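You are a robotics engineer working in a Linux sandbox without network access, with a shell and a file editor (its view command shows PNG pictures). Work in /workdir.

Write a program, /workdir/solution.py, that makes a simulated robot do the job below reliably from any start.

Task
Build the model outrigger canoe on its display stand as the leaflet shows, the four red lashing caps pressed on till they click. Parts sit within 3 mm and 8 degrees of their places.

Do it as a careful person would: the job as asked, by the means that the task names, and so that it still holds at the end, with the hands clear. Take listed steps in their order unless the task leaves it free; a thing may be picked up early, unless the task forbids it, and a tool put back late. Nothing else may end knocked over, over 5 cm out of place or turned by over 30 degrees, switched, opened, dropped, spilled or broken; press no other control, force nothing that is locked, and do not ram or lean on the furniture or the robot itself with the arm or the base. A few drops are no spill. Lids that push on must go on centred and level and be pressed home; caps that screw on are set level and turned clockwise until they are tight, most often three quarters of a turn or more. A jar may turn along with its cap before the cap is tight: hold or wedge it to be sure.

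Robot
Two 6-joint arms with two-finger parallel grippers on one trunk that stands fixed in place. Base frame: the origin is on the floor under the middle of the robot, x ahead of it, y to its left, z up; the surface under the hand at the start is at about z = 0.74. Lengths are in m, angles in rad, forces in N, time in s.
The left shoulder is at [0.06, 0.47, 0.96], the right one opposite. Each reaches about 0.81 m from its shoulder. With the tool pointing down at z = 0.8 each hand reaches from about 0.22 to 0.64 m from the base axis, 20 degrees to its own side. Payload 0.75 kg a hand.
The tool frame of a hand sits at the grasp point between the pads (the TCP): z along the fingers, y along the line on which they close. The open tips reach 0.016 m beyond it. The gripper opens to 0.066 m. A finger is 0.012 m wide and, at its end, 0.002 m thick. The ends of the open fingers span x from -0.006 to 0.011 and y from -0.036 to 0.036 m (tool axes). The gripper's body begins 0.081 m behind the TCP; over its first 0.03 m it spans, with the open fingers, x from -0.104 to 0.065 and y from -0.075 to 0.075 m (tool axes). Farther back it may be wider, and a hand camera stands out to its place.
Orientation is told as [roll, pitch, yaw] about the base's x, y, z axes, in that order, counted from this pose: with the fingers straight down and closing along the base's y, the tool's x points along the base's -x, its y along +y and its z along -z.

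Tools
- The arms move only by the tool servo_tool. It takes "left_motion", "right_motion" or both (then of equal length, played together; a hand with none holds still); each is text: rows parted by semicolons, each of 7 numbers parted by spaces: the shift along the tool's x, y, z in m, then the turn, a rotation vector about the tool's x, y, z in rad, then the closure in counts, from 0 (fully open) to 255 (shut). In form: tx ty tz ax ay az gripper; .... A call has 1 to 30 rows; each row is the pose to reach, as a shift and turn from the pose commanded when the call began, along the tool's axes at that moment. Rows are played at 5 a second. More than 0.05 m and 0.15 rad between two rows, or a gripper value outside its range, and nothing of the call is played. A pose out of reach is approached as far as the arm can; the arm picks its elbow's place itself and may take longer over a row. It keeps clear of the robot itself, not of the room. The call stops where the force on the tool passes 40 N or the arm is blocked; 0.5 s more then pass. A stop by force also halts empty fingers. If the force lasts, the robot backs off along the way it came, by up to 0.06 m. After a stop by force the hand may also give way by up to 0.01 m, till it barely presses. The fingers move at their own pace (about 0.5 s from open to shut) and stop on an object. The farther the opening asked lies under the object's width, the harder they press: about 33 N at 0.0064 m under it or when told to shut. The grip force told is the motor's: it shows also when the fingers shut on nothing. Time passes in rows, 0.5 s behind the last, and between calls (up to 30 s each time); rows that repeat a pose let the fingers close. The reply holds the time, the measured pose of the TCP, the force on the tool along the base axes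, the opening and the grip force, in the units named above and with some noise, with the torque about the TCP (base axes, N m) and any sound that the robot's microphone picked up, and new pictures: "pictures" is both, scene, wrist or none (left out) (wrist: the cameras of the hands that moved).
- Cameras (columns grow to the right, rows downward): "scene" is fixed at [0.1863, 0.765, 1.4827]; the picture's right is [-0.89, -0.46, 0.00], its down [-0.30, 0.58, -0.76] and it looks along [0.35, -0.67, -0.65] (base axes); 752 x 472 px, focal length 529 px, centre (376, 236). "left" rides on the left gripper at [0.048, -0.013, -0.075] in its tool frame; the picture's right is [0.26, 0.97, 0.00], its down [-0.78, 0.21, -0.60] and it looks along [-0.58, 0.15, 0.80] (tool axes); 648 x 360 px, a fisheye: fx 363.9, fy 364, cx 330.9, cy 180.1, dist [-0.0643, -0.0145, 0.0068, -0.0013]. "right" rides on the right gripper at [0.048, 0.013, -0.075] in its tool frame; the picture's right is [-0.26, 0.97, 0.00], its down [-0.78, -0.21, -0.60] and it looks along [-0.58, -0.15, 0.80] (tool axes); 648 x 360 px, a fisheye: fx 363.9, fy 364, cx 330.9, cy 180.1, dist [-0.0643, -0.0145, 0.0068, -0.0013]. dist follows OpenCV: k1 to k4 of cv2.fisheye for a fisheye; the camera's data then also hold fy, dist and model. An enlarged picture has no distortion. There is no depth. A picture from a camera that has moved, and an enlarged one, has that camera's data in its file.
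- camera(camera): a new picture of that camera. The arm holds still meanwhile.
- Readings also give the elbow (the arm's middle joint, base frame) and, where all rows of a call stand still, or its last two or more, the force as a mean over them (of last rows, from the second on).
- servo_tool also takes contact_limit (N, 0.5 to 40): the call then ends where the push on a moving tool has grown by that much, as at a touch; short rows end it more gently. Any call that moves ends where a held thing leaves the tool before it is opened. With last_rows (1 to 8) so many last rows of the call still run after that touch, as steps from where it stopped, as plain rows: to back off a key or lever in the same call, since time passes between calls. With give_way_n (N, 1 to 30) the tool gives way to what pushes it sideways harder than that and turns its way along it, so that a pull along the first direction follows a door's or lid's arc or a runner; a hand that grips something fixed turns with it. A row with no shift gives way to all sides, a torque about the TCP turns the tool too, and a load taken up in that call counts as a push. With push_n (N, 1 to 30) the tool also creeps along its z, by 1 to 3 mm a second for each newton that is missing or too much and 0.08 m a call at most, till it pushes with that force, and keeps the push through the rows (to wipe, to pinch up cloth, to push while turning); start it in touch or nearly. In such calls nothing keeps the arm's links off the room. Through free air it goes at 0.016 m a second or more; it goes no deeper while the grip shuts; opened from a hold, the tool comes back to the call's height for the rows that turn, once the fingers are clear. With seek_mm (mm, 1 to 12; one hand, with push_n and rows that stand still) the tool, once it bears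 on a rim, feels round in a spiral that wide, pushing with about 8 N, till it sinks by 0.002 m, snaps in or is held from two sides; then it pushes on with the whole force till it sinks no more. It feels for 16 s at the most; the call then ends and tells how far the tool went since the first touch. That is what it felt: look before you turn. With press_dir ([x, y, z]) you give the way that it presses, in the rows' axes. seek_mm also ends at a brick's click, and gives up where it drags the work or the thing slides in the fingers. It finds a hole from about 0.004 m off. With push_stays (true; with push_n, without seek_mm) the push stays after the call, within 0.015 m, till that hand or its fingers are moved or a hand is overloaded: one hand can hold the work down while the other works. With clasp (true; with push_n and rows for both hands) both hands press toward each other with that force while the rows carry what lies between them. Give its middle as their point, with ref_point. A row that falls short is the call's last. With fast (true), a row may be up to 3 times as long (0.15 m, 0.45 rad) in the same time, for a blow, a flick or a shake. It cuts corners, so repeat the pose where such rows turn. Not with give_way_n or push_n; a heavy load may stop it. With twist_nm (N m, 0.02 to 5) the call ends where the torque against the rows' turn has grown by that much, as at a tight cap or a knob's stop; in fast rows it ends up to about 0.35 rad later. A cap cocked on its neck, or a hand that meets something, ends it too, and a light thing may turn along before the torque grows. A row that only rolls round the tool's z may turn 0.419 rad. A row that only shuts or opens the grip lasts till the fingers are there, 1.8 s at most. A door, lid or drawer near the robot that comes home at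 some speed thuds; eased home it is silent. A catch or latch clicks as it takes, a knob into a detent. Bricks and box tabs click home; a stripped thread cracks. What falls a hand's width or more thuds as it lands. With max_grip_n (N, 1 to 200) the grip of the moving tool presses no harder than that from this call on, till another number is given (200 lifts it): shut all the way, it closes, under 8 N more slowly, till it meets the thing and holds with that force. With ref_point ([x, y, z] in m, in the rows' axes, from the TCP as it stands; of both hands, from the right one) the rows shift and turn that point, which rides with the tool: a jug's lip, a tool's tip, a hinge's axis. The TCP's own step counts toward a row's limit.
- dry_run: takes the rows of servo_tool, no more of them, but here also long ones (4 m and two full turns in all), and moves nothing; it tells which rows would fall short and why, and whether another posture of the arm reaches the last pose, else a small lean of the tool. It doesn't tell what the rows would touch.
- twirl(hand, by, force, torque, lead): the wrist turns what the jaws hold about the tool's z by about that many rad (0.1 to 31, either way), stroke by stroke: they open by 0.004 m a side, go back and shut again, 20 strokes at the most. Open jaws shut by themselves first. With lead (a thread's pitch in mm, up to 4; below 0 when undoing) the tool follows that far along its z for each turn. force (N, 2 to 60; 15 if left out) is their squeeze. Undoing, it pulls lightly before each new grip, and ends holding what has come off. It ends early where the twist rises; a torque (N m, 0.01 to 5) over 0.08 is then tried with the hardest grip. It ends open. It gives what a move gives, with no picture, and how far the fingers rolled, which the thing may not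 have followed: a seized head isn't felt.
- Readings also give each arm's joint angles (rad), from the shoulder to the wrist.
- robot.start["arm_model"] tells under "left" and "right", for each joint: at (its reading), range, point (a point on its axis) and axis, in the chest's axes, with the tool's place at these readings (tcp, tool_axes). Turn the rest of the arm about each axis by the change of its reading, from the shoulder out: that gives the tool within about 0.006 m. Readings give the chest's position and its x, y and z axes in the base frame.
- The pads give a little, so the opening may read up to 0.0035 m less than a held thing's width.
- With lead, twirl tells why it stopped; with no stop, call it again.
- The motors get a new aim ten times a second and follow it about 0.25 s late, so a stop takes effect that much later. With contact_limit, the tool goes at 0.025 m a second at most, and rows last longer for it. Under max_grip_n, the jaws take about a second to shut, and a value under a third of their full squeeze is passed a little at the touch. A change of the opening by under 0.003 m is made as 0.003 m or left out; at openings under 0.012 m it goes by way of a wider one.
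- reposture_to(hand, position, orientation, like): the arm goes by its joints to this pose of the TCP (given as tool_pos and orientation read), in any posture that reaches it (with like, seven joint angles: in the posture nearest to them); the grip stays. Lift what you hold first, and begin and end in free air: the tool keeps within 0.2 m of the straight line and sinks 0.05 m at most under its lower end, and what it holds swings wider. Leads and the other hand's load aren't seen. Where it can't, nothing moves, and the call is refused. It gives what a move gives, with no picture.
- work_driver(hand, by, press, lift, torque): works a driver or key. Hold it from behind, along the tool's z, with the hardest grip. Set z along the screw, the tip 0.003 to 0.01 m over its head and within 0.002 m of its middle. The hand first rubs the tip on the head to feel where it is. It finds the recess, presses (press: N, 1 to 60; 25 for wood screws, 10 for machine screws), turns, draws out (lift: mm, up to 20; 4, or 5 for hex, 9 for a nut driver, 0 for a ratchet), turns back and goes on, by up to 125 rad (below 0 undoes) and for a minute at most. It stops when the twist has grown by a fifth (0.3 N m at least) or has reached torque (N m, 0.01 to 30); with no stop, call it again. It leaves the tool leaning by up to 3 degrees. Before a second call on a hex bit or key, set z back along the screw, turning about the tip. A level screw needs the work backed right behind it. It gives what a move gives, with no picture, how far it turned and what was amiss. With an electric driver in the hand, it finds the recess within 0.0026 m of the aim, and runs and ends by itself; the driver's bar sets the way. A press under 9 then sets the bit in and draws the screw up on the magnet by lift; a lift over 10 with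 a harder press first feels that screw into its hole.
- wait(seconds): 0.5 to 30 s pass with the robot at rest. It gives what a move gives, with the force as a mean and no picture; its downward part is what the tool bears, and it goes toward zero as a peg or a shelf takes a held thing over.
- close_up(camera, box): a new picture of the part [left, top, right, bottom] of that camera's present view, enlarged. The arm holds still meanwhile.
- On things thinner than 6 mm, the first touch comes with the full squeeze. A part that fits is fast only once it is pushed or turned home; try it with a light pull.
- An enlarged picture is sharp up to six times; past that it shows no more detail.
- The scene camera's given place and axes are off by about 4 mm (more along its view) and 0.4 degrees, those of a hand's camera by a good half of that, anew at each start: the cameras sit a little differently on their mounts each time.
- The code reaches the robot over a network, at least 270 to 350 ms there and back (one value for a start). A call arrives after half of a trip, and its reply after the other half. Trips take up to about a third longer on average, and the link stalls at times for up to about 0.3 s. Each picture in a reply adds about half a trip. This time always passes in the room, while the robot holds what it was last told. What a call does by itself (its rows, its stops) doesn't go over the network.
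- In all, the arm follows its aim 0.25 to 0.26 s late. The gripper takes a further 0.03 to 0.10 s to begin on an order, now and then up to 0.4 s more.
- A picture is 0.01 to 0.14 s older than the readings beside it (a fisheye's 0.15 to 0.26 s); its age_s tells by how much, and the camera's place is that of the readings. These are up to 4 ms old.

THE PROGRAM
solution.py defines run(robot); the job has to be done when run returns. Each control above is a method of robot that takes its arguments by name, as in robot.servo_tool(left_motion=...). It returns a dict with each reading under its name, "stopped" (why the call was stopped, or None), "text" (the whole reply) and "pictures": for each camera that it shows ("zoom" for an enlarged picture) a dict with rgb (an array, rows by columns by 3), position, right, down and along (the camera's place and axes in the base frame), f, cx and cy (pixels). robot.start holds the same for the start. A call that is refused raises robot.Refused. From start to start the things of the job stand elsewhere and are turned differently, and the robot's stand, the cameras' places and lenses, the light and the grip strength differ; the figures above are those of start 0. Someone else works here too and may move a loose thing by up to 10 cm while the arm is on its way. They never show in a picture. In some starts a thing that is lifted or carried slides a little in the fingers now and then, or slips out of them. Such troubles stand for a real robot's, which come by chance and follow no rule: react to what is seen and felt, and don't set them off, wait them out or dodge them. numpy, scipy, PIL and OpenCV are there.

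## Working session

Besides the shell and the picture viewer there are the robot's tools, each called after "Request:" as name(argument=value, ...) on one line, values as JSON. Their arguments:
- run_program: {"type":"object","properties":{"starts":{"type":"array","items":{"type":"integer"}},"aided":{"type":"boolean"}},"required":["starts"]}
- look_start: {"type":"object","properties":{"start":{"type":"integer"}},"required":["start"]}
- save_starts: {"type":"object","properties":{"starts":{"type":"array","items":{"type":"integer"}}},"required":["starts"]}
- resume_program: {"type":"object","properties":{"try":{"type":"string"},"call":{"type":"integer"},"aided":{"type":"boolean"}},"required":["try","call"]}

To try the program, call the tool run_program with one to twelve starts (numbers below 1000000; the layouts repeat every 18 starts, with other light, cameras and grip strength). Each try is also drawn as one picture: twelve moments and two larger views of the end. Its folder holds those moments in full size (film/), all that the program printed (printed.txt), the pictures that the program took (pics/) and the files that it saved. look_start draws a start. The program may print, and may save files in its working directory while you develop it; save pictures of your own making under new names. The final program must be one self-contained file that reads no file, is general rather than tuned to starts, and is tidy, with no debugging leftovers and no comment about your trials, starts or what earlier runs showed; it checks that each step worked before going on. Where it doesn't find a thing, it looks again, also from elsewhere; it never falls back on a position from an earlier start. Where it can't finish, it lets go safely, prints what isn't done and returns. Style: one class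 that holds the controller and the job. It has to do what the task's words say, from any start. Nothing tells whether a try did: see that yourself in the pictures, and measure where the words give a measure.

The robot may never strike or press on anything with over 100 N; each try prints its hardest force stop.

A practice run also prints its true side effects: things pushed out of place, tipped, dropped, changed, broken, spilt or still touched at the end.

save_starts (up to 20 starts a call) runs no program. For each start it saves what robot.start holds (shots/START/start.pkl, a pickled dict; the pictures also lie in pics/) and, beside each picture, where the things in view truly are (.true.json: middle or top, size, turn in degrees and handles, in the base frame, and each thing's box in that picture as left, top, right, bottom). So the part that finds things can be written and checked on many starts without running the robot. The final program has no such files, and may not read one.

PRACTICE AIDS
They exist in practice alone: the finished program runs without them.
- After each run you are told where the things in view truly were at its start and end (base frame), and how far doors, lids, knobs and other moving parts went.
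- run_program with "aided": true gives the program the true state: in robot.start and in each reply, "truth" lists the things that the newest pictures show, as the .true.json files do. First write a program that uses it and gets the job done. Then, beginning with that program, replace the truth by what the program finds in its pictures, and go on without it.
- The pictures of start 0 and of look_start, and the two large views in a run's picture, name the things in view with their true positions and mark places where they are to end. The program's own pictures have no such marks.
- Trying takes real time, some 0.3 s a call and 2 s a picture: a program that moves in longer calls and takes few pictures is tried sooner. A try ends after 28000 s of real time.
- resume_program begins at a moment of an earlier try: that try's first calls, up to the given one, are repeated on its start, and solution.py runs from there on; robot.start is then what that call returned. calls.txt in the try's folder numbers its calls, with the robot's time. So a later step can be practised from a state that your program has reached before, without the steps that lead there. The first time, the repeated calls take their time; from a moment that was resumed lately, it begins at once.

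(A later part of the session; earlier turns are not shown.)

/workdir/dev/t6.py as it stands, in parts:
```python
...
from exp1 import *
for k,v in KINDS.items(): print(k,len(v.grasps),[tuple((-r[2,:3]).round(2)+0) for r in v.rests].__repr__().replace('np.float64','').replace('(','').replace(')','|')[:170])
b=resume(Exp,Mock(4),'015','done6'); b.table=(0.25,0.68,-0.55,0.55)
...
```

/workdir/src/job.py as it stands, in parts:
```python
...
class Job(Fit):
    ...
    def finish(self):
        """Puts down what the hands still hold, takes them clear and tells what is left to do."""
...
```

Request:
run_program(starts=[39,42,43,44,45,49,50,53])

```text
start 39: the program ran to its end; ended at 3520 s after 1807 calls; force stops 2, the hardest at 40 N; side effects: none; picture: runs/038_start39/film.png
truly, at the start (base frame, m): canoe display stand middle [0.577, 0.109, 0.758], turned -98.0 degrees; canoe hull middle [0.368, 0.1, 0.769], turned -90.0 degrees; outrigger float middle [0.432, 0.1, 0.769], turned -86.0 degrees; outrigger boom middle [0.534, -0.158, 0.749], turned -98.0 degrees; outrigger boom middle [0.657, -0.235, 0.749], turned -84.0 degrees; canoe seat middle [0.38, -0.253, 0.751], turned -76.0 degrees; canoe seat middle [0.395, -0.439, 0.751], turned 6.0 degrees; canoe seat middle [0.682, -0.152, 0.751], turned 67.0 degrees; bamboo platform middle [0.614, -0.37, 0.753], turned 33.0 degrees; tiki figure middle [0.38, 0.562, 0.764], turned -90.0 degrees; little drum middle [0.305, 0.268, 0.755], turned 92.0 degrees; carved prow middle [0.551, 0.402, 0.746], turned -114.0 degrees; tall stern post middle [0.51, 0.512, 0.791], turned -90.0 degrees; paddle middle [0.435, 0.5, 0.799], turned -90.0 degrees; paddle middle [0.435, 0.42, 0.799],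 turned -90.0 degrees; large beige sail middle [0.61, 0.493, 0.873], turned -90.0 degrees
truly, at the end (base frame, m): canoe display stand middle [0.384, 0.025, 0.758], turned -86.0 degrees; canoe hull middle [0.44, 0.028, 0.791], turned -85.0 degrees; outrigger float middle [0.323, 0.02, 0.791], turned -85.0 degrees; outrigger boom middle [0.388, -0.06, 0.811], turned -86.0 degrees; outrigger boom middle [0.374, 0.109, 0.811], turned 94.0 degrees; canoe seat middle [0.443, -0.018, 0.799], turned -85.0 degrees; canoe seat middle [0.439, 0.028, 0.799], turned -85.0 degrees; canoe seat middle [0.436, 0.074, 0.799], turned -85.0 degrees; bamboo platform middle [0.381, 0.024, 0.821], turned 95.0 degrees; tiki figure middle [0.378, 0.06, 0.845], turned -81.0 degrees; little drum middle [0.384, -0.011, 0.836], turned -129.0 degrees; carved prow middle [0.422, 0.233, 0.809], turned -85.0 degrees; tall stern post middle [0.456, -0.164, 0.833], turned -85.0 degrees; paddle middle [0.373, 0.15, 0.809], turned -83.0 degrees; paddle middle [0.389, -0.107, 0.809], turned 94.0 degrees; large beige sail middle [0.432, 0.108, 0.915], turned -85.0 degrees
FAILED Setback('found no small_sail')
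Not done: small_sail
not done [20] cpu 373 real 4306 ['302576']

start 42: the program ran to its end; ended at 1736 s after 941 calls; force stops 0; side effects: none; picture: runs/038_start42/film.png
truly, at the start (base frame, m): canoe display stand middle [0.491, 0.002, 0.758], turned -89.0 degrees; canoe hull middle [0.278, -0.103, 0.769], turned -91.0 degrees; outrigger float middle [0.34, 0.006, 0.769], turned -92.0 degrees; outrigger boom middle [0.438, -0.253, 0.749], turned 92.0 degrees; outrigger boom middle [0.551, -0.314, 0.749], turned -71.0 degrees; canoe seat middle [0.407, -0.204, 0.751], turned 64.0 degrees; canoe seat middle [0.308, -0.369, 0.751], turned -78.0 degrees; canoe seat middle [0.309, -0.438, 0.751], turned 90.0 degrees; bamboo platform middle [0.557, -0.461, 0.754], turned -93.0 degrees; tiki figure middle [0.431, 0.226, 0.764], turned -106.0 degrees; little drum middle [0.56, 0.305, 0.755], turned -178.0 degrees; carved prow middle [0.396, 0.52, 0.746], turned 170.0 degrees; tall stern post middle [0.41, 0.412, 0.791], turned -90.0 degrees; paddle middle [0.335, 0.4, 0.799], turned -90.0 degrees; paddle middle [0.335, 0.32, 0.799], turned -90.0 degrees; large beige sail middle [0.51, 0.393, 0.873], turned -90.0 degrees
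truly, at the end (base frame, m): canoe display stand middle [0.385, 0.003, 0.758], turned -89.0 degrees; canoe hull middle [0.44, 0.003, 0.791], turned 90.0 degrees; outrigger float middle [0.324, 0.002, 0.791], turned -90.0 degrees; outrigger boom middle [0.382, 0.088, 0.811], turned 91.0 degrees; outrigger boom middle [0.383, -0.083, 0.811], turned -89.0 degrees; canoe seat middle [0.44, -0.042, 0.799], turned -90.0 degrees; canoe seat middle [0.44, 0.049, 0.799], turned 90.0 degrees; canoe seat middle [0.44, 0.003, 0.799], turned 90.0 degrees; bamboo platform middle [0.387, 0.001, 0.826], turned -93.0 degrees; tiki figure middle [0.389, 0.036, 0.851], turned -93.0 degrees; little drum middle [0.386, -0.035, 0.839], turned 111.0 degrees; carved prow middle [0.44, 0.209, 0.809], turned -90.0 degrees; tall stern post middle [0.441, -0.189, 0.833], turned -90.0 degrees; paddle middle [0.351, -0.054, 0.8], turned -99.0 degrees; paddle middle [0.335, 0.32, 0.799], turned -90.0 degrees; large beige sail middle [0.51, 0.393, 0.873], turned -90.0 degrees
FAILED Setback('no free way for the left hand')
Not done: paddle, paddle, large_sail, small_sail
not done [17, 18, 19, 20] cpu 178 real 2456 ['268216']

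start 43: the program ran to its end; ended at 3602 s after 1754 calls; force stops 0; side effects: none; picture: runs/038_start43/film.png
truly, at the start (base frame, m): canoe display stand middle [0.536, 0.015, 0.758], turned -94.0 degrees; canoe hull middle [0.318, 0.0, 0.769], turned -90.0 degrees; outrigger float middle [0.384, 0.029, 0.769], turned -89.0 degrees; outrigger boom middle [0.597, -0.255, 0.749], turned -70.0 degrees; outrigger boom middle [0.593, -0.348, 0.749], turned 112.0 degrees; canoe seat middle [0.372, -0.286, 0.751], turned -140.0 degrees; canoe seat middle [0.399, -0.192, 0.751], turned 139.0 degrees; canoe seat middle [0.363, -0.363, 0.751], turned -172.0 degrees; bamboo platform middle [0.492, -0.456, 0.749], turned -175.0 degrees; tiki figure middle [0.504, 0.455, 0.764], turned -160.0 degrees; little drum middle [0.322, 0.366, 0.755], turned -172.0 degrees; carved prow middle [0.259, 0.121, 0.746], turned 95.0 degrees; tall stern post middle [0.46, 0.412, 0.791], turned -90.0 degrees; paddle middle [0.385, 0.4, 0.799], turned -90.0 degrees; paddle middle [0.385, 0.32, 0.799], turned -90.0 degrees; large beige sail middle [0.56, 0.393, 0.873], turned -90.0 degrees
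truly, at the end (base frame, m): canoe display stand middle [0.383, 0.01, 0.758], turned -96.0 degrees; canoe hull middle [0.436, 0.005, 0.791], turned -96.0 degrees; outrigger float middle [0.321, 0.017, 0.791], turned -97.0 degrees; outrigger boom middle [0.389, 0.096, 0.811], turned 84.0 degrees; outrigger boom middle [0.369, -0.073, 0.811], turned 84.0 degrees; canoe seat middle [0.436, 0.005, 0.799], turned 84.0 degrees; canoe seat middle [0.431, -0.041, 0.799], turned -97.0 degrees; canoe seat middle [0.441, 0.051, 0.799], turned 84.0 degrees; bamboo platform middle [0.379, 0.012, 0.821], turned 84.0 degrees; tiki figure middle [0.383, 0.048, 0.845], turned -96.0 degrees; little drum middle [0.375, -0.024, 0.836], turned 110.0 degrees; carved prow middle [0.46, 0.209, 0.809], turned -96.0 degrees; tall stern post middle [0.415, -0.187, 0.833], turned -96.0 degrees; paddle middle [0.363, -0.116, 0.809], turned 83.0 degrees; paddle middle [0.392, 0.142, 0.809], turned -97.0 degrees; large beige sail middle [0.444, 0.085, 0.915], turned -96.0 degrees
FAILED Setback('found no small_sail')
Not done: small_sail
not done [20] cpu 478 real 3823 ['302388']

start 44: the program ran to its end; ended at 1522 s after 794 calls; force stops 4, the hardest at 45 N; side effects: none; picture: runs/038_start44/film.png
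truly, at the start (base frame, m): canoe display stand middle [0.568, 0.0, 0.758], turned -90.0 degrees; canoe hull middle [0.356, 0.025, 0.769], turned -90.0 degrees; outrigger float middle [0.43, 0.036, 0.769], turned -83.0 degrees; outrigger boom middle [0.602, -0.275, 0.749], turned -5.0 degrees; outrigger boom middle [0.662, -0.245, 0.749], turned -16.0 degrees; canoe seat middle [0.499, -0.295, 0.751], turned -34.0 degrees; canoe seat middle [0.433, -0.291, 0.751], turned -6.0 degrees; canoe seat middle [0.53, -0.211, 0.751], turned 155.0 degrees; bamboo platform middle [0.574, -0.472, 0.751], turned 67.0 degrees; tiki figure middle [0.411, 0.247, 0.764], turned 98.0 degrees; little drum middle [0.645, 0.224, 0.755], turned 86.0 degrees; carved prow middle [0.555, 0.184, 0.746], turned -5.0 degrees; tall stern post middle [0.51, 0.412, 0.791], turned -90.0 degrees; paddle middle [0.435, 0.4, 0.799], turned -90.0 degrees; paddle middle [0.435, 0.32, 0.799], turned -90.0 degrees; large beige sail middle [0.61, 0.393, 0.873], turned -90.0 degrees
truly, at the end (base frame, m): canoe display stand middle [0.398, -0.008, 0.758], turned -88.0 degrees; canoe hull middle [0.453, -0.005, 0.791], turned -87.0 degrees; outrigger float middle [0.337, -0.011, 0.791], turned -87.0 degrees; outrigger boom middle [0.399, -0.093, 0.811], turned -87.0 degrees; outrigger boom middle [0.391, 0.077, 0.811], turned -87.0 degrees; canoe seat middle [0.45, 0.041, 0.799], turned -87.0 degrees; canoe seat middle [0.455, -0.051, 0.799], turned -87.0 degrees; canoe seat middle [0.453, -0.005, 0.799], turned -87.0 degrees; bamboo platform middle [0.394, -0.007, 0.821], turned -88.0 degrees; tiki figure middle [0.393, 0.028, 0.845], turned -87.0 degrees; little drum middle [0.396, -0.043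, 0.836], turned 44.0 degrees; carved prow middle [0.557, 0.184, 0.746], turned -5.0 degrees; tall stern post middle [0.51, 0.412, 0.791], turned -90.0 degrees; paddle middle [0.435, 0.4, 0.799], turned -90.0 degrees; paddle middle [0.435, 0.32, 0.799], turned -90.0 degrees; large beige sail middle [0.548, 0.08, 0.75], turned 5.0 degrees
FAILED Setback('no way to take the large_sail')
Not done: prow, stern, paddle, paddle, large_sail, small_sail
not done [15, 16, 17, 18, 19, 20] cpu 132 real 1834 ['260464']

start 45: the program ran to its end; ended at 2755 s after 1631 calls; force stops 3, the hardest at 40 N; side effects: none; picture: runs/038_start45/film.png
truly, at the start (base frame, m): canoe display stand middle [0.633, 0.111, 0.758], turned -96.0 degrees; canoe hull middle [0.413, 0.053, 0.769], turned -90.0 degrees; outrigger float middle [0.475, 0.074, 0.769], turned -86.0 degrees; outrigger boom middle [0.675, -0.139, 0.749], turned -123.0 degrees; outrigger boom middle [0.566, -0.241, 0.749], turned 73.0 degrees; canoe seat middle [0.546, -0.096, 0.751], turned -88.0 degrees; canoe seat middle [0.552, -0.167, 0.751], turned 102.0 degrees; canoe seat middle [0.527, -0.364, 0.751], turned 102.0 degrees; bamboo platform middle [0.666, -0.415, 0.754], turned -124.0 degrees; tiki figure middle [0.606, 0.418, 0.764], turned -107.0 degrees; little drum middle [0.435, 0.518, 0.755], turned 29.0 degrees; carved prow middle [0.424, 0.334, 0.746], turned 166.0 degrees; tall stern post middle [0.56, 0.462, 0.791], turned -90.0 degrees; paddle middle [0.485, 0.45, 0.799], turned -90.0 degrees; paddle middle [0.485, 0.37, 0.799], turned -90.0 degrees; large beige sail middle [0.66, 0.443, 0.873], turned -90.0 degrees
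truly, at the end (base frame, m): canoe display stand middle [0.452, 0.028, 0.758], turned -87.0 degrees; canoe hull middle [0.506, 0.032, 0.791], turned -87.0 degrees; outrigger float middle [0.39, 0.024, 0.791], turned -87.0 degrees; outrigger boom middle [0.444, 0.114, 0.811], turned 94.0 degrees; outrigger boom middle [0.452, -0.056, 0.811], turned 94.0 degrees; canoe seat middle [0.507, 0.032, 0.799], turned -87.0 degrees; canoe seat middle [0.509, -0.014, 0.799], turned 93.0 degrees; canoe seat middle [0.505, 0.078, 0.799], turned 93.0 degrees; bamboo platform middle [0.448, 0.029, 0.821], turned -87.0 degrees; tiki figure middle [0.447, 0.065, 0.845], turned -86.0 degrees; little drum middle [0.451, -0.007, 0.836], turned 63.0 degrees; carved prow middle [0.497, 0.238, 0.809], turned -87.0 degrees; tall stern post middle [0.516, -0.16, 0.833], turned -87.0 degrees; paddle middle [0.453, -0.099, 0.809], turned -86.0 degrees; paddle middle [0.442, 0.155, 0.809], turned 93.0 degrees; large beige sail middle [0.503, 0.112, 0.915], turned -87.0 degrees
FAILED Setback('the small_sail did not go in')
Not done: small_sail
not done [20] cpu 245 real 3619 ['301124']

start 49: the program ran to its end; ended at 2134 s after 1191 calls; force stops 0; side effects: none; picture: runs/038_start49/film.png
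truly, at the start (base frame, m): canoe display stand middle [0.646, 0.104, 0.758], turned 177.0 degrees; canoe hull middle [0.321, 0.063, 0.769], turned -90.0 degrees; outrigger float middle [0.41, 0.065, 0.769], turned -78.0 degrees; outrigger boom middle [0.405, -0.198, 0.749], turned -96.0 degrees; outrigger boom middle [0.54, -0.099, 0.749], turned -28.0 degrees; canoe seat middle [0.542, -0.202, 0.751], turned -73.0 degrees; canoe seat middle [0.348, -0.292, 0.751], turned 18.0 degrees; canoe seat middle [0.633, -0.417, 0.751], turned -95.0 degrees; bamboo platform middle [0.538, -0.277, 0.749], turned -9.0 degrees; tiki figure middle [0.501, 0.231, 0.764], turned 87.0 degrees; little drum middle [0.266, 0.076, 0.755], turned -19.0 degrees; carved prow middle [0.323, 0.529, 0.746], turned -163.0 degrees; tall stern post middle [0.46, 0.462, 0.791], turned -90.0 degrees; paddle middle [0.385, 0.45, 0.799], turned -90.0 degrees; paddle middle [0.385, 0.37, 0.799], turned -90.0 degrees; large beige sail middle [0.56, 0.443, 0.873], turned -90.0 degrees
truly, at the end (base frame, m): canoe display stand middle [0.411, 0.005, 0.758], turned 95.0 degrees; canoe hull middle [0.358, 0.003, 0.796], turned -85.0 degrees; outrigger float middle [0.474, 0.012, 0.796], turned -85.0 degrees; outrigger boom middle [0.423, -0.077, 0.816], turned -85.0 degrees; outrigger boom middle [0.408, 0.092, 0.816], turned 94.0 degrees; canoe seat middle [0.359, 0.003, 0.804], turned -85.0 degrees; canoe seat middle [0.354, 0.049, 0.804], turned -85.0 degrees; canoe seat middle [0.362, -0.043, 0.804], turned -85.0 degrees; bamboo platform middle [0.416, 0.007, 0.826], turned 95.0 degrees; tiki figure middle [0.42, -0.029, 0.85], turned 99.0 degrees; little drum middle [0.414, 0.042, 0.841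], turned 167.0 degrees; carved prow middle [0.377, -0.202, 0.814], turned 95.0 degrees; tall stern post middle [0.341, 0.194, 0.838], turned 95.0 degrees; paddle middle [0.407, 0.133, 0.809], turned -85.0 degrees; paddle middle [0.426, -0.122, 0.809], turned -86.0 degrees; large beige sail middle [0.363, -0.076, 0.92], turned 95.0 degrees
FAILED Setback('no way to take the float')
Not done: float, hull
not done [1, 2] cpu 178 real 2577 ['265424']

start 50: the program ran to its end; ended at 1746 s after 1014 calls; force stops 0; side effects: none; picture: runs/038_start50/film.png
truly, at the start (base frame, m): canoe display stand middle [0.532, 0.07, 0.758], turned -88.0 degrees; canoe hull middle [0.322, 0.091, 0.769], turned -88.0 degrees; outrigger float middle [0.4, 0.071, 0.769], turned -92.0 degrees; outrigger boom middle [0.602, -0.209, 0.749], turned 73.0 degrees; outrigger boom middle [0.377, -0.219, 0.749], turned -143.0 degrees; canoe seat middle [0.353, -0.438, 0.751], turned 21.0 degrees; canoe seat middle [0.379, -0.329, 0.751], turned -1.0 degrees; canoe seat middle [0.605, -0.462, 0.751], turned -143.0 degrees; bamboo platform middle [0.557, -0.34, 0.756], turned 13.0 degrees; tiki figure middle [0.674, 0.333, 0.764], turned -99.0 degrees; little drum middle [0.41, 0.261, 0.755], turned -27.0 degrees; carved prow middle [0.532, 0.574, 0.746], turned -29.0 degrees; tall stern post middle [0.46, 0.462, 0.791], turned -90.0 degrees; paddle middle [0.385, 0.45, 0.799], turned -90.0 degrees; paddle middle [0.385, 0.37, 0.799], turned -90.0 degrees; large beige sail middle [0.56, 0.443, 0.873], turned -90.0 degrees
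truly, at the end (base frame, m): canoe display stand middle [0.388, 0.008, 0.758], turned -87.0 degrees; canoe hull middle [0.441, 0.011, 0.791], turned -87.0 degrees; outrigger float middle [0.326, 0.005, 0.791], turned -87.0 degrees; outrigger boom middle [0.38, 0.092, 0.811], turned -87.0 degrees; outrigger boom middle [0.388, -0.078, 0.811], turned 93.0 degrees; canoe seat middle [0.439, 0.057, 0.799], turned -88.0 degrees; canoe seat middle [0.443, -0.035, 0.799], turned -87.0 degrees; canoe seat middle [0.441, 0.01, 0.799], turned -88.0 degrees; bamboo platform middle [0.384, 0.007, 0.821], turned 93.0 degrees; tiki figure middle [0.382, 0.042, 0.845], turned -87.0 degrees; little drum middle [0.385, -0.029, 0.836], turned -175.0 degrees; carved prow middle [0.432, 0.216, 0.809], turned -87.0 degrees; tall stern post middle [0.45, -0.182, 0.833], turned -87.0 degrees; paddle middle [0.377, 0.136, 0.809], turned 94.0 degrees; paddle middle [0.388, -0.12, 0.809], turned 93.0 degrees; large beige sail middle [0.431, 0.09, 0.915], turned -87.0 degrees
FAILED Setback('no way to take the hull')
Not done: hull
not done [2] cpu 158 real 2129 ['264364']

start 53: the program ran to its end; ended at 1994 s after 1184 calls; force stops 4, the hardest at 52 N; side effects: none; picture: runs/038_start53/film.png
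truly, at the start (base frame, m): canoe display stand middle [0.536, 0.084, 0.758], turned -95.0 degrees; canoe hull middle [0.312, 0.164, 0.769], turned -94.0 degrees; outrigger float middle [0.397, 0.128, 0.769], turned -91.0 degrees; outrigger boom middle [0.556, -0.209, 0.749], turned -83.0 degrees; outrigger boom middle [0.638, -0.335, 0.749], turned 47.0 degrees; canoe seat middle [0.628, -0.117, 0.751], turned -170.0 degrees; canoe seat middle [0.374, -0.228, 0.751], turned -59.0 degrees; canoe seat middle [0.396, -0.428, 0.751], turned 171.0 degrees; bamboo platform middle [0.508, -0.436, 0.751], turned 81.0 degrees; tiki figure middle [0.644, 0.429, 0.764], turned -146.0 degrees; little drum middle [0.507, 0.282, 0.755], turned -80.0 degrees; carved prow middle [0.293, 0.427, 0.746], turned -124.0 degrees; tall stern post middle [0.46, 0.462, 0.791], turned -90.0 degrees; paddle middle [0.385, 0.45, 0.799], turned -90.0 degrees; paddle middle [0.385, 0.37, 0.799], turned -90.0 degrees; large beige sail middle [0.56, 0.443, 0.873], turned -90.0 degrees
truly, at the end (base frame, m): canoe display stand middle [0.394, 0.032, 0.758], turned -92.0 degrees; canoe hull middle [0.448, 0.03, 0.791], turned -91.0 degrees; outrigger float middle [0.332, 0.033, 0.791], turned -91.0 degrees; outrigger boom middle [0.389, -0.054, 0.811], turned -92.0 degrees; outrigger boom middle [0.392, 0.116, 0.811], turned -92.0 degrees; canoe seat middle [0.449, 0.076, 0.799], turned -91.0 degrees; canoe seat middle [0.448, -0.016, 0.799], turned 89.0 degrees; canoe seat middle [0.448, 0.03, 0.799], turned 89.0 degrees; bamboo platform middle [0.391, 0.032, 0.821], turned -91.0 degrees; tiki figure middle [0.616, 0.447, 0.75], turned -145.0 degrees; little drum middle [0.507, 0.282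, 0.755], turned -80.0 degrees; carved prow middle [0.293, 0.427, 0.746], turned -124.0 degrees; tall stern post middle [0.46, 0.462, 0.791], turned -90.0 degrees; paddle middle [0.385, 0.45, 0.799], turned -90.0 degrees; paddle middle [0.385, 0.37, 0.799], turned -90.0 degrees; large beige sail middle [0.35, -0.366, 0.744], turned -143.0 degrees
the left hand slid off its cap
FAILED Setback('the fingers did not close on the tiki')
Not done: tiki, drum, prow, stern, paddle, paddle, large_sail, small_sail
not done [13, 14, 15, 16, 17, 18, 19, 20] cpu 166 real 2252 ['262648']
```

```bash
cd /workdir
for k in 39 42 43 44 45 49 50 53; do echo "== $k"; grep -E "SETBACK|MISSING|^\[.*edge|!!.*(stop|thud|reach)|park" runs/038_start$k/log.txt | sed 's/np.float64//g' | cut -c1-150 | sed 's/edge \(0....\).*/edge \1/' | awk 'NR<=24'; done
```

```text
== 39
[7 12s] edge 0.300
[80 137s] MISSING []
   !! 90 servo_tool {'stopped in row 5 (left hand)': 'the held thing left the tool; the commanded pose is now the measured one', 'stopped': 'stopped i
[90 153s] SETBACK the left hand was stopped: stopped in row 5 (left hand): the held thing left the tool; the commanded pose is now the measured one
[198 311s] park cap
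[215 348s] park boom
   !! 622 servo_tool {'heard': 'snap', 'stopped in row 3 (right hand)': 'the force on the tool passed its limit at 40 N (the readings are from after t
[831 1449s] park small_sail
[831 1449s] park large_sail
[1086 1900s] SETBACK the paddle does not sit right
[1146 2014s] SETBACK the large_sail is not where it was
[1240 2143s] SETBACK the large_sail did not go in
   !! 1287 servo_tool {'stopped in row 7 (left hand)': 'the force on the tool passed its limit at 40 N (the readings are from after the stop); the com
[1287 2227s] SETBACK the left hand was stopped: stopped in row 7 (left hand): the force on the tool passed its limit at 40 N (the readings are from af
[1302 2254s] SETBACK the fingers did not close on the small_sail
[1396 2492s] SETBACK the small_sail has left its place
[1499 2766s] SETBACK found no small_sail
[1601 3016s] SETBACK found no small_sail
[1706 3278s] SETBACK found no small_sail
[1806 3515s] SETBACK found no small_sail
== 42
[8 19s] edge 0.21 
[80 148s] MISSING []
[105 184s] park seat
[697 1218s] park small_sail
[934 1678s] SETBACK the paddle did not go in
[935 1686s] SETBACK no free way for the left hand
[935 1686s] SETBACK no free way for the left hand
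[935 1686s] SETBACK no free way for the left hand
[935 1686s] SETBACK no free way for the left hand
[935 1686s] SETBACK no free way for the left hand
[935 1686s] SETBACK no free way for the left hand
   !! 936 servo_tool {'stopped in row 2 (left hand)': "the force on the tool changed by as much as was asked; the commanded pose now lies on the row's
== 43
[7 13s] edge 0.252
[152 292s] MISSING ['prow']
[180 334s] park seat
[246 468s] SETBACK the hull does not sit right
[250 475s] park cap
[266 507s] SETBACK the cap is not where it was
[757 1391s] SETBACK the tiki does not sit right
[1153 2125s] SETBACK the small_sail has left its place
[1257 2382s] SETBACK found no small_sail
[1355 2618s] SETBACK found no small_sail
[1455 2870s] SETBACK found no small_sail
[1555 3120s] SETBACK found no small_sail
[1654 3355s] SETBACK found no small_sail
[1753 3596s] SETBACK found no small_sail
== 44
[7 12s] edge 0.302
[137 270s] MISSING []
   !! 586 servo_tool {'stopped in row 3 (left hand)': 'the force on the tool passed its limit at 40 N (the readings are from after the stop); the comm
   !! 591 servo_tool {'stopped in row 3 (left hand)': 'the force on the tool passed its limit at 40 N (the readings are from after the stop); the comm
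   !! 596 servo_tool {'stopped in row 3 (left hand)': 'the force on the tool passed its limit at 42 N (the readings are from after the stop); the comm
   !! 601 servo_tool {'stopped in row 3 (left hand)': 'the force on the tool passed its limit at 45 N (the readings are from after the stop); the comm
[684 1264s] park small_sail
[684 1264s] park large_sail
[705 1318s] SETBACK the fingers did not close on the large_sail
   !! 710 servo_tool {'heard': 'thud'}
[713 1332s] SETBACK the large_sail is not where it was
[713 1332s] park small_sail
[782 1483s] SETBACK the fingers did not close on the prow
[793 1509s] park large_sail
[793 1509s] SETBACK no way to take the large_sail
[793 1509s] park large_sail
[793 1509s] SETBACK no way to take the large_sail
[793 1509s] park large_sail
[793 1509s] SETBACK no way to take the large_sail
[793 1509s] park large_sail
[793 1509s] SETBACK no way to take the large_sail
[793 1509s] park large_sail
[793 1509s] SETBACK no way to take the large_sail
[793 1509s] park large_sail
== 45
[7 12s] edge 0.342
[75 131s] MISSING []
[121 206s] park seat
[138 240s] park cap
[152 266s] park boom
[166 289s] park seat
[426 773s] SETBACK the fingers did not close on the boom
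[598 1072s] SETBACK the cap did not go in
[697 1219s] SETBACK the cap did not go in
   !! 868 servo_tool {'stopped in row 3 (right hand)': 'the force on the tool passed its limit at 40 N (the readings are from after the stop); the com
   !! 873 servo_tool {'stopped in row 4 (right hand)': 'the force on the tool passed its limit at 40 N (the readings are from after the stop); the com
   !! 878 servo_tool {'heard': 'snap', 'stopped in row 4 (right hand)': 'the force on the tool passed its limit at 40 N (the readings are from after t
[886 1578s] SETBACK the right hand slid off its cap
[1389 2497s] SETBACK the small_sail did not go in
[1436 2551s] SETBACK the small_sail did not go in
[1461 2574s] SETBACK the small_sail did not go in
[1504 2615s] SETBACK the small_sail did not go in
[1537 2646s] SETBACK the small_sail did not go in
[1578 2687s] SETBACK the small_sail did not go in
[1619 2725s] SETBACK the small_sail did not go in
== 49
[7 14s] edge 0.246
[80 132s] MISSING []
[108 183s] park boom
[124 214s] park boom
[182 360s] SETBACK the stand is not where it was dragged
[200 392s] SETBACK the stand is not where it was dragged
[714 1322s] SETBACK the tiki does not sit right
[908 1660s] SETBACK the stern does not sit right
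[1165 2096s] SETBACK no way to take the float
[1169 2100s] SETBACK no way to take the float
[1173 2104s] SETBACK no way to take the float
[1177 2108s] SETBACK no way to take the float
[1181 2113s] SETBACK no way to take the float
[1185 2117s] SETBACK no way to take the float
[1189 2123s] SETBACK no way to take the float
== 50
[7 14s] edge 0.250
[82 135s] MISSING ['rail']
[188 320s] park boom
[301 521s] SETBACK the seat did not go in
[988 1709s] SETBACK no way to take the hull
[992 1714s] SETBACK no way to take the hull
[996 1719s] SETBACK no way to take the hull
[1000 1723s] SETBACK no way to take the hull
[1004 1727s] SETBACK no way to take the hull
[1008 1731s] SETBACK no way to take the hull
[1012 1735s] SETBACK no way to take the hull
== 53
[7 13s] edge 0.248
[118 189s] MISSING []
[193 329s] SETBACK the seat is not where it was
   !! 600 servo_tool {'stopped in row 3 (right hand)': 'the force on the tool passed its limit at 40 N (the readings are from after the stop); the com
   !! 605 servo_tool {'stopped in row 3 (right hand)': 'the force on the tool passed its limit at 40 N (the readings are from after the stop); the com
   !! 610 servo_tool {'stopped in row 3 (right hand)': 'the force on the tool passed its limit at 51 N (the readings are from after the stop); the com
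   !! 615 servo_tool {'stopped in row 3 (right hand)': 'the force on the tool passed its limit at 52 N (the readings are from after the stop); the com
[643 1056s] SETBACK the left hand slid off its cap
[676 1112s] SETBACK the left hand slid off its cap
[710 1172s] SETBACK the left hand slid off its cap
[744 1231s] SETBACK the left hand slid off its cap
[828 1372s] SETBACK the platform did not go in
[891 1468s] SETBACK the platform did not go in
[991 1604s] park large_sail
[1033 1691s] SETBACK the fingers did not close on the tiki
[1051 1725s] SETBACK the fingers did not close on the tiki
[1073 1768s] SETBACK the fingers did not close on the tiki
[1090 1802s] SETBACK the fingers did not close on the tiki
[1112 1840s] SETBACK the fingers did not close on the tiki
[1159 1932s] SETBACK the fingers did not close on the tiki
[1183 1989s] SETBACK the fingers did not close on the tiki
```

```bash
cd /workdir; for k in 39 42 43 44 45 49 50 53; do echo "== $k"; grep -E "press|snap" runs/038_start$k/log.txt | grep -B1 -A1 snap | grep -v "^--" | awk '/snap/{getline; print}' | cut -c1-100; done; echo; grep -E "press|!!|SETB|trimmed" runs/038_start44/log.txt | sed -n '/press/,$p' | sed 's/stopped in.*at \(.. N\).*/STOP \1/' | cut -c1-110 | head -70
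```

```text
== 39
[606 1069s]   press left 9 [ 0.3 -0.1  0.5] [10.5, -10.3, 16.9]
[622 1092s]   press right 32 [-2.3 -2.2  1. ] [1.5, 0.0, -0.3]
[720 1248s]   press left 18 [0.9 0.8 2. ] [5.3, -6.3, 18.5]
[728 1260s]   press right 18 [ 0.2 -1.1  0.7] [-1.1, -0.6, 20.0]
== 42
[484 832s]   press left 15 [ 1.2 -0.1 -0.1] [-6.3, 6.0, 15.5]
[493 845s]   press right 21 [-0.1 -0.4  0.1] [13.0, 13.1, 26.6]
[610 1054s]   press left 18 [ 0.6 -1.   2.3] [5.2, -8.8, 23.1]
[617 1065s]   press right 15 [ 0.4 -0.2  2.6] [-1.2, -2.0, 17.8]
== 43
[533 981s]   press left 12 [ 0.1 -0.4  0.2] [4.1, -4.7, 16.8]
[538 988s]   press right 12 [-0.1  0.1  1.2] [-4.9, -6.1, 14.5]
[677 1229s]   press left 9 [ 1.1 -0.6  3.7] [-2.8, 2.6, 13.2]
[681 1235s]   press right 9 [ 1.6 -0.3 -1.1] [5.6, 7.8, 17.8]
== 44
[474 883s]   press left 9 [ 0.5 -0.2  0.4] [12.8, -12.6, 18.2]
[478 889s]   press right 9 [0.5 1.  0.9] [1.1, 1.1, 13.2]
[579 1062s]   press right 7.5 [0.2 0.3 2.9] [6.4, 8.0, 12.5]
[600 1092s]   press right 13.799999999999999 [0.3 0.4 1.6] [-2.5, -3.0, 14.4]
== 45
[855 1535s]   press left 12 [-0.5 -0.6  1.1] [1.0, -1.4, 14.4]
[878 1567s]   press right 37 [-5.6 -5.2 -1.4] [8.1, 7.6, 3.8]
[997 1764s]   press left 18 [-1.  -0.3 -0.1] [-3.1, 4.1, 18.0]
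[1002 1771s]   press right 12 [-0.1 -0.   1.5] [5.0, 4.1, 17.6]
== 49
[524 968s]   press left 12 [-0.6 -0.1 -0.4] [-1.3, 3.1, 13.8]
[529 975s]   press right 12 [ 0.4 -0.2  0.7] [7.3, 9.5, 19.6]
[623 1142s]   press left 9 [ 0.7 -1.   2.4] [2.6, -4.0, 15.6]
[631 1154s]   press right 18 [-0.8 -0.2  1.1] [17.0, 15.7, 23.1]
== 50
[506 859s]   press left 12 [1.  0.2 1. ] [13.9, -13.5, 18.8]
[514 870s]   press right 18 [1.6 0.9 1.4] [8.2, 8.7, 23.6]
[593 1003s]   press left 9 [ 1.2 -1.   2.5] [6.1, -8.1, 16.2]
[602 1016s]   press right 21 [-0.5 -1.   0.2] [3.4, 4.9, 23.2]
== 53
[473 792s]   press left 15 [ 0.7 -0.6 -0.3] [-5.1, 4.4, 17.0]
[478 799s]   press right 12 [ 0.5 -1.  -0.2] [12.3, 14.1, 18.5]
[579 966s]   press right 4.8 [0.3 0.  2.1] [2.1, 2.8, 10.7]
[584 974s]   press left 15 [-0.2 -1.1  0.8] [0.1, -2.2, 13.9]

[472 880s]   press right 4.8 [0.3 1.  2.1] [-7.2, -7.3, 8.6]
[473 882s]   press left 6 [ 0.8 -0.6  1.3] [9.5, -10.5, 14.3]
   !! 474 servo_tool {'heard': 'snap'}
[474 883s]   press left 9 [ 0.5 -0.2  0.4] [12.8, -12.6, 18.2]
[475 885s]   press left 7 [ 0.3 -0.1  0.4] [6.7, -7.1, 13.8]
[476 886s]   press left 4.8 [ 0.3 -0.1  0.4] [5.0, -4.5, 10.7]
[477 888s]   press right 6 [0.2 1.3 1.9] [-5.1, -3.1, 11.1]
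   !! 478 servo_tool {'heard': 'snap'}
[478 889s]   press right 9 [0.5 1.  0.9] [1.1, 1.1, 13.2]
[479 891s]   press right 7 [0.4 0.9 0.9] [-3.3, -3.1, 10.3]
[506 941s]   trimmed 5 [-0.5  0.2  0.   0.6 -0.4  0. ] 4.8
[539 997s]   trimmed 4 [0.9 0.3 0.  0.1 0.1 0.2] 44.5
[567 1045s]   trimmed 0 [-0.4  0.6  0.  -0.1 -0.1 -0. ] 4.4
[572 1052s]   trimmed 5 [-0.   0.8  0.   0.4 -0.4 -0.2] 8.9
[575 1056s]   press right 4.8 [0.3 0.4 3. ] [-5.1, -6.7, 6.2]
[576 1058s]   press left 6 [ 0.7 -1.5  1.1] [7.3, -11.0, 13.0]
[577 1059s]   press left 9 [ 0.6 -1.   0.9] [-1.9, 2.0, 13.5]
[578 1061s]   press left 12 [ 1.3 -1.6  0.9] [3.1, -4.8, 15.4]
   !! 579 servo_tool {'heard': 'snap'}
[579 1062s]   press right 7.5 [0.2 0.3 2.9] [6.4, 8.0, 12.5]
[580 1064s]   press left 15 [ 0.5 -0.8  0.3] [5.8, -8.2, 20.0]
[581 1065s]   press left 18 [ 0.4 -0.6  0.3] [3.7, -7.0, 21.5]
[582 1067s]   press left 21 [ 0.4 -0.6  0.3] [10.5, -16.5, 26.4]
[583 1068s]   press right 10.2 [0.1 0.5 2.8] [1.5, 3.8, 15.4]
[584 1070s]   press left 24 [ 0.2 -0.4  0.2] [9.0, -13.3, 30.3]
[585 1072s]   press right 11.4 [0.1 0.6 2.8] [-1.1, -2.0, 13.9]
   !! 586 servo_tool {'STOP 40 N
[586 1073s]   press left 28 [ 0.2 -0.2  0.6] [3.0, -4.3, 4.6]
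[588 1076s]   press left 7 [0.2 0.4 0.4] [-3.9, 3.6, 8.7]
[590 1078s]   press right 12.6 [0.4 0.6 2.7] [3.9, 4.3, 15.3]
   !! 591 servo_tool {'STOP 40 N
[591 1080s]   press left 32 [-0.1  0.4  0.4] [4.1, -6.8, 4.9]
[593 1083s]   press left 7 [-0.1  0.7  0.4] [-0.4, 2.3, 12.9]
[595 1086s]   press right 13.799999999999999 [0.1 0.2 2.7] [-3.8, -4.3, 15.0]
   !! 596 servo_tool {'STOP 42 N
[596 1087s]   press left 37 [-0.3  0.3  0.4] [4.9, -4.7, 3.7]
[598 1090s]   press left 7 [-0.3  0.3  0.4] [-9.0, 12.7, 11.3]
   !! 600 servo_tool {'heard': 'snap'}
[600 1092s]   press right 13.799999999999999 [0.3 0.4 1.6] [-2.5, -3.0, 14.4]
   !! 601 servo_tool {'STOP 45 N
[601 1094s]   press left 42 [-0.1 -0.1  0.4] [4.7, -6.4, 4.1]
[603 1096s]   press left 7 [-0.1  0.1  0.4] [1.8, -4.3, 13.1]
[635 1161s]   trimmed 6 [-0.9  0.6  0.   0.6 -0.6  0.1] 10.0
[672 1241s]   trimmed 2 [-0.7  0.1  0.  -0.2 -0.4  0.2] 3.3
[705 1318s] SETBACK the fingers did not close on the large_sail
   !! 710 servo_tool {'heard': 'thud'}
[713 1332s] SETBACK the large_sail is not where it was
[762 1446s]   trimmed 1 [-0.4  0.7  0.  -0.2 -0.1 -0.1] 4.2
[782 1483s] SETBACK the fingers did not close on the prow
[793 1509s] SETBACK no way to take the large_sail
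[793 1509s] SETBACK no way to take the large_sail
[793 1509s] SETBACK no way to take the large_sail
[793 1509s] SETBACK no way to take the large_sail
[793 1509s] SETBACK no way to take the large_sail
[793 1509s] SETBACK no way to take the large_sail
```

```bash
cd /workdir; f(){ grep -E "press|!!|SETB" runs/038_start$1/log.txt | sed 's/stopped in.*at \(.. N\).*/STOP \1/; s/servo_tool//; s/[0-9]*s\]  *press//; s/9999*//' | awk -v a=$2 -v b=$3 '{n=$1; gsub(/[^0-9]/,"",n); if($1=="!!")n=$2; if(n+0>=a&&n+0<=b)print}' | cut -c1-80; }; f 39 600 630; echo; f 45 850 890; echo; f 53 575 680
```

```text
[604  right 4.8 [-0.7 -1.   1.7] [-5.5, -7.1, 9.0]
[605  left 6 [0.3 0.2 1.3] [-3.0, 3.5, 11.0]
   !! 606  {'heard': 'snap'}
[606  left 9 [ 0.3 -0.1  0.5] [10.5, -10.3, 16.9]
[607  left 7 [ 0.1 -0.1  0.5] [5.1, -5.3, 14.2]
[608  left 4.8 [-0.1  0.1  0.6] [-0.5, -0.8, 11.3]
[609  right 6 [-0.8 -0.8  1.6] [12.8, 14.2, 14.3]
[610  right 9 [-0.9 -1.   1.5] [5.1, 6.4, 15.5]
[611  right 12 [-1.3 -1.2  1.3] [-7.4, -8.5, 14.6]
[612  left 7.5 [-0.1  0.1  0.6] [0.0, -0.1, 12.0]
[613  right 15 [-1.3 -1.3  1.2] [7.3, 8.9, 22.0]
[614  right 18 [-1.4 -1.6  1.6] [-4.6, -4.0, 21.2]
[615  right 21 [-1.5 -1.7  1.5] [4.1, 5.9, 23.4]
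[616  left 10.2 [-0.1 -0.1  0.7] [-2.2, 3.0, 12.2]
[617  right 24 [-1.7 -1.9  1.5] [12.7, 14.9, 29.6]
[618  left 11.4 [-0.1 -0.2  0.5] [6.4, -6.3, 17.2]
[619  right 28 [-2.1 -1.8  1.4] [11.6, 11.8, 29.7]
[620  right 7 [-1.9 -1.4  1.5] [6.5, 8.5, 14.0]
[621  left 12.6 [-0.2 -0.1  0.5] [-0.1, -0.1, 15.2]
   !! 622  {'heard': 'snap', 'STOP 40 N
[622  right 32 [-2.3 -2.2  1. ] [1.5, 0.0, -0.3]
[624  right 7 [-3.  -2.7  0.6] [-11.7, -12.9, 9.3]

[852  right 4.8 [-0.8  0.5  0.9] [-2.6, -2.8, 9.6]
[853  left 6 [ 0.2 -1.   1.9] [10.0, -8.8, 13.8]
[854  left 9 [-0.6 -0.6  2.1] [14.4, -11.1, 16.7]
   !! 855  {'heard': 'snap'}
[855  left 12 [-0.5 -0.6  1.1] [1.0, -1.4, 14.4]
[856  left 7 [-0.5 -0.6  1.1] [9.4, -7.5, 13.6]
[857  left 4.8 [-0.5 -0.8  1.1] [11.7, -9.3, 12.8]
[858  right 6 [-1.2 -0.   0.8] [-10.9, -8.9, 9.1]
[859  right 9 [-1.3  0.2  0.4] [4.5, 3.8, 14.0]
[860  right 12 [-1.7 -0.4  0.5] [-3.9, -2.5, 15.5]
[861  left 7.5 [-0.7 -0.8  1.1] [5.7, -3.4, 12.1]
[862  right 15 [-2.  -0.8  0.4] [5.1, 4.3, 18.3]
[863  right 18 [-2.2 -1.   0.3] [5.6, 5.0, 20.1]
[864  right 21 [-2.3 -1.   0.3] [12.5, 12.0, 23.3]
[865  left 10.2 [-0.8 -1.2  1.1] [16.1, -12.5, 18.4]
[866  right 24 [-2.6 -1.3  0.2] [17.0, 15.7, 27.3]
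[867  left 11.4 [-0.9 -1.3  1.1] [7.5, -7.1, 16.3]
   !! 868  {'STOP 40 N
[868  right 28 [-3.  -1.5  1.4] [6.1, 4.9, 2.6]
[870  right 7 [-3.6 -1.8  1.1] [-11.8, -9.8, 11.4]
[872  left 12.6 [-1.4 -0.9  0.9] [7.2, -6.0, 18.1]
   !! 873  {'STOP 40 N
[873  right 32 [-4.7 -3.8  0.4] [7.9, 7.3, 3.4]
[875  right 7 [-4.2 -2.9  0.5] [-13.2, -11.7, 12.6]
[877  left 13.7 [-2.3 -1.7  1. ] [-11.1, 9.2, 14.0]
   !! 878  {'heard': 'snap', 'STOP 40 N
[878  right 37 [-5.6 -5.2 -1.4] [8.1, 7.6, 3.8]
[886 1578s] SETBACK the right hand slid off its cap

[579  right 4.8 [0.3 0.  2.1] [2.1, 2.8, 10.7]
[580  left 6 [-0.1 -1.1  1.8] [2.5, -3.6, 12.5]
[581  left 9 [ 0.  -1.   1.6] [1.1, -1.1, 13.7]
[582  left 12 [-0.2 -1.   1.5] [4.5, -6.3, 18.3]
[583  right 7.5 [0.3 0.  2.1] [2.5, 4.5, 13.0]
   !! 584  {'heard': 'snap'}
[584  left 15 [-0.2 -1.1  0.8] [0.1, -2.2, 13.9]
[585  left 7 [-0.5 -1.   0.6] [0.6, 0.7, 11.8]
[586  left 4.8 [-0.7 -1.   0.6] [-3.2, 6.1, 7.0]
[587  right 6 [0.  0.  2.1] [-8.3, -12.9, 8.3]
[588  right 9 [ 0.  -0.1  2.1] [-7.4, -10.6, 11.5]
[589  right 12 [0.1 0.  1.9] [6.4, 10.1, 21.3]
[590  left 7.5 [-0.9 -0.9  0.5] [3.8, -4.6, 15.7]
[591  right 15 [ 0.1 -0.   2. ] [-3.4, -4.7, 17.4]
[592  right 18 [ 0.1 -0.1  1.9] [-1.3, -2.5, 22.0]
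[593  right 21 [ 0.1 -0.2  1.9] [-2.1, -0.3, 25.2]
[594  left 10.2 [-0.9 -1.1  0.5] [4.5, -6.7, 16.1]
[595  right 24 [-0.  -0.3  1.8] [-0.3, 1.3, 28.2]
[596  left 11.4 [-1.  -1.2  0.5] [1.1, -1.3, 15.5]
[597  right 28 [-0.1 -0.3  1.8] [7.2, 12.0, 33.0]
[598  right 7 [-0.2 -0.1  2. ] [-0.2, -3.5, 13.3]
[599  left 12.6 [-1.2 -1.   0.4] [4.1, -5.6, 17.3]
   !! 600  {'STOP 40 N
[600  right 32 [-0.3 -0.2  2.2] [1.1, 2.2, -0.2]
[602  right 7 [-0.4 -0.8  2.1] [-3.0, -5.6, 11.2]
[604  left 13.7 [-1.7 -1.   0.7] [4.4, -5.4, 16.0]
   !! 605  {'STOP 40 N
[605  right 37 [-0.5 -0.6  2.1] [2.6, 3.6, 2.0]
[607  right 7 [-0.5 -1.1  2.1] [-3.1, -5.1, 10.3]
[609  left 13.7 [-1.8 -1.2  0.7] [0.4, -1.1, 17.5]
   !! 610  {'STOP 51 N
[610  right 42 [-0.5 -0.8  2.1] [0.3, 0.9, 2.4]
[612  right 7 [-0.7 -0.9  2.1] [-2.9, -4.1, 11.7]
[614  left 13.7 [-1.7 -1.2  0.5] [4.2, -4.7, 16.4]
   !! 615  {'STOP 52 N
[615  right 48 [-0.9 -0.8  2.1] [0.9, 2.1, 2.3]
[617  right 7 [-0.6 -1.1  2. ] [-2.1, -3.1, 12.3]
[618  right 4.8 [-0.7 -1.1  2. ] [-3.8, -6.1, 9.0]
[620  left 6 [-1.8 -1.1  0.6] [-3.5, 6.4, 8.9]
[621  left 9 [-1.6 -1.1  0.5] [-0.3, -0.6, 13.2]
[622  left 12 [-1.4 -1.1  0.4] [4.3, -6.6, 19.6]
[623  right 7.5 [-0.5 -0.9  2. ] [-2.5, -2.6, 12.4]
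[624  left 15 [-1.5 -1.   0.4] [4.2, -5.4, 21.5]
[625  left 18 [-1.5 -1.   0.3] [6.5, -9.2, 24.9]
[626  left 21 [-1.5 -0.9  0.2] [5.4, -8.6, 26.5]
[627  right 10.2 [-0.5 -0.8  2. ] [0.5, -1.2, 14.7]
[628  left 24 [-1.7 -0.8  0.2] [3.9, -5.2, 29.0]
[629  right 11.4 [-0.6 -0.7  2. ] [0.3, 1.3, 18.1]
[630  left 28 [-1.8 -0.7  0.2] [2.9, -4.8, 32.4]
[631  left 7 [-1.7 -0.8  0.6] [-3.3, 3.9, 12.2]
[632  right 12.6 [-0.5 -0.8  2. ] [-4.9, -6.2, 15.9]
[633  left 32 [-1.8 -0.7  0. ] [9.5, -12.9, 36.9]
[634  left 7 [-1.7 -0.9  0.5] [-4.6, 5.6, 12.4]
[635  right 13.7 [-0.6 -0.9  1.9] [3.3, 5.4, 21.6]
[636  left 37 [-1.8 -0.7  0. ] [4.3, -5.5, 39.5]
[637  left 7 [ 5.1 -9.3 16.4] [0.6, 0.7, -8.6]
[643 1056s] SETBACK the left hand slid off its cap
[670  left 4.8 [-5.8  9.6 51.4] [-0.9, -0.2, -7.9]
[676 1112s] SETBACK the left hand slid off its cap
```

```bash
cd /workdir/runs/038_start53; ls; grep -n "snap" log.txt | cut -c1-80; sed -n '636,641p' calls.txt | cut -c1-400; sed -n '/^\[55[0-9] /,/^\[579/p' log.txt | cut -c1-140 | tail -22; sed -n '/^\[643/,/^\[676/p' log.txt | cut -c1-160
```

```text
calls.txt
film
film.png
layout.pkl
log.txt
moves.pkl
o
pics
printed.txt
snap_step0_118.pkl
snap_step10_524.pkl
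snap_step11_744.pkl
snap_step12_988.pkl
snap_step1_145.pkl
snap_step2_189.pkl
snap_step3_232.pkl
snap_step4_260.pkl
snap_step5_292.pkl
snap_step6_328.pkl
snap_step7_371.pkl
snap_step8_407.pkl
snap_step9_485.pkl
solution.py
296:   !! 473 servo_tool {'heard': 'snap'}
302:   !! 478 servo_tool {'heard': 'snap'}
323:   !! 521 servo_tool {'heard': 'snap'}
352:   !! 584 servo_tool {'heard': 'snap'}
636 1045.0 s servo_tool
637 1047.0 s servo_tool
638 1048.4 s servo_tool
639 1049.8 s servo_tool
640 1051.2 s servo_tool
641 1052.7 s servo_tool
[553 927s]   trimmed 4 [-1.   0.4  0.   0.  -0.1  0.2] 6.0
[554 928s]   down 6.4 [ 1.4  0.2  5.  -0.3 -0.3 -0.4] [0.2, 1.2, 4.7]
[555 929s]   down 2.4 [ 1.8  0.5 -1.3 -0.  -0.6 -0.2] [0.9, 3.9, 5.3]
[557 929s]   insp [0.67 0.73] [0.84 0.76] rel [ 0.6  0.   0.7  0.5 -0.1  0.2]
[561 934s]   insp [0.78 0.75] [0.81 0.79] rel [ 0.1 -0.1  0.5 -0.4 -0.8  0.2]
[564 945s] [0.772 0.669 0.436 0.252]
[566 947s] [0.765 0.69  0.496 0.49 ]
[569 953s] [0.837 0.678 0.228 0.467]
[571 956s] [0.807 0.701 0.253 0.473]
[573 959s]   trimmed 1 [ 1.   0.2  0.  -0.3 -0.1  0.1] 5.2
[576 963s]   trimmed 3 [-0.2  0.4  0.   0.3 -0.  -0. ] 4.8
[579 966s]   press right 4.8 [0.3 0.  2.1] [2.1, 2.8, 10.7]
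[643 1056s] SETBACK the left hand slid off its cap
[645 1060s] [0.804 0.655 0.264 0.506]
[647 1064s] [0.838 0.704 0.263 0.545]
[650 1072s] [0.821 0.733 0.518 0.366]
[652 1074s] [0.825 0.743 0.54  0.398]
[660 1087s]   trimmed 6 [-11.1  20.2   0.   -0.2   0.7   0.1] 193.7
[667 1097s]   trimmed 6 [-1.  -3.4  0.   0.2  0.1  0.2] 108.3
[670 1101s]   press left 4.8 [-5.8  9.6 51.4] [-0.9, -0.2, -7.9]
[676 1112s] SETBACK the left hand slid off its cap
```

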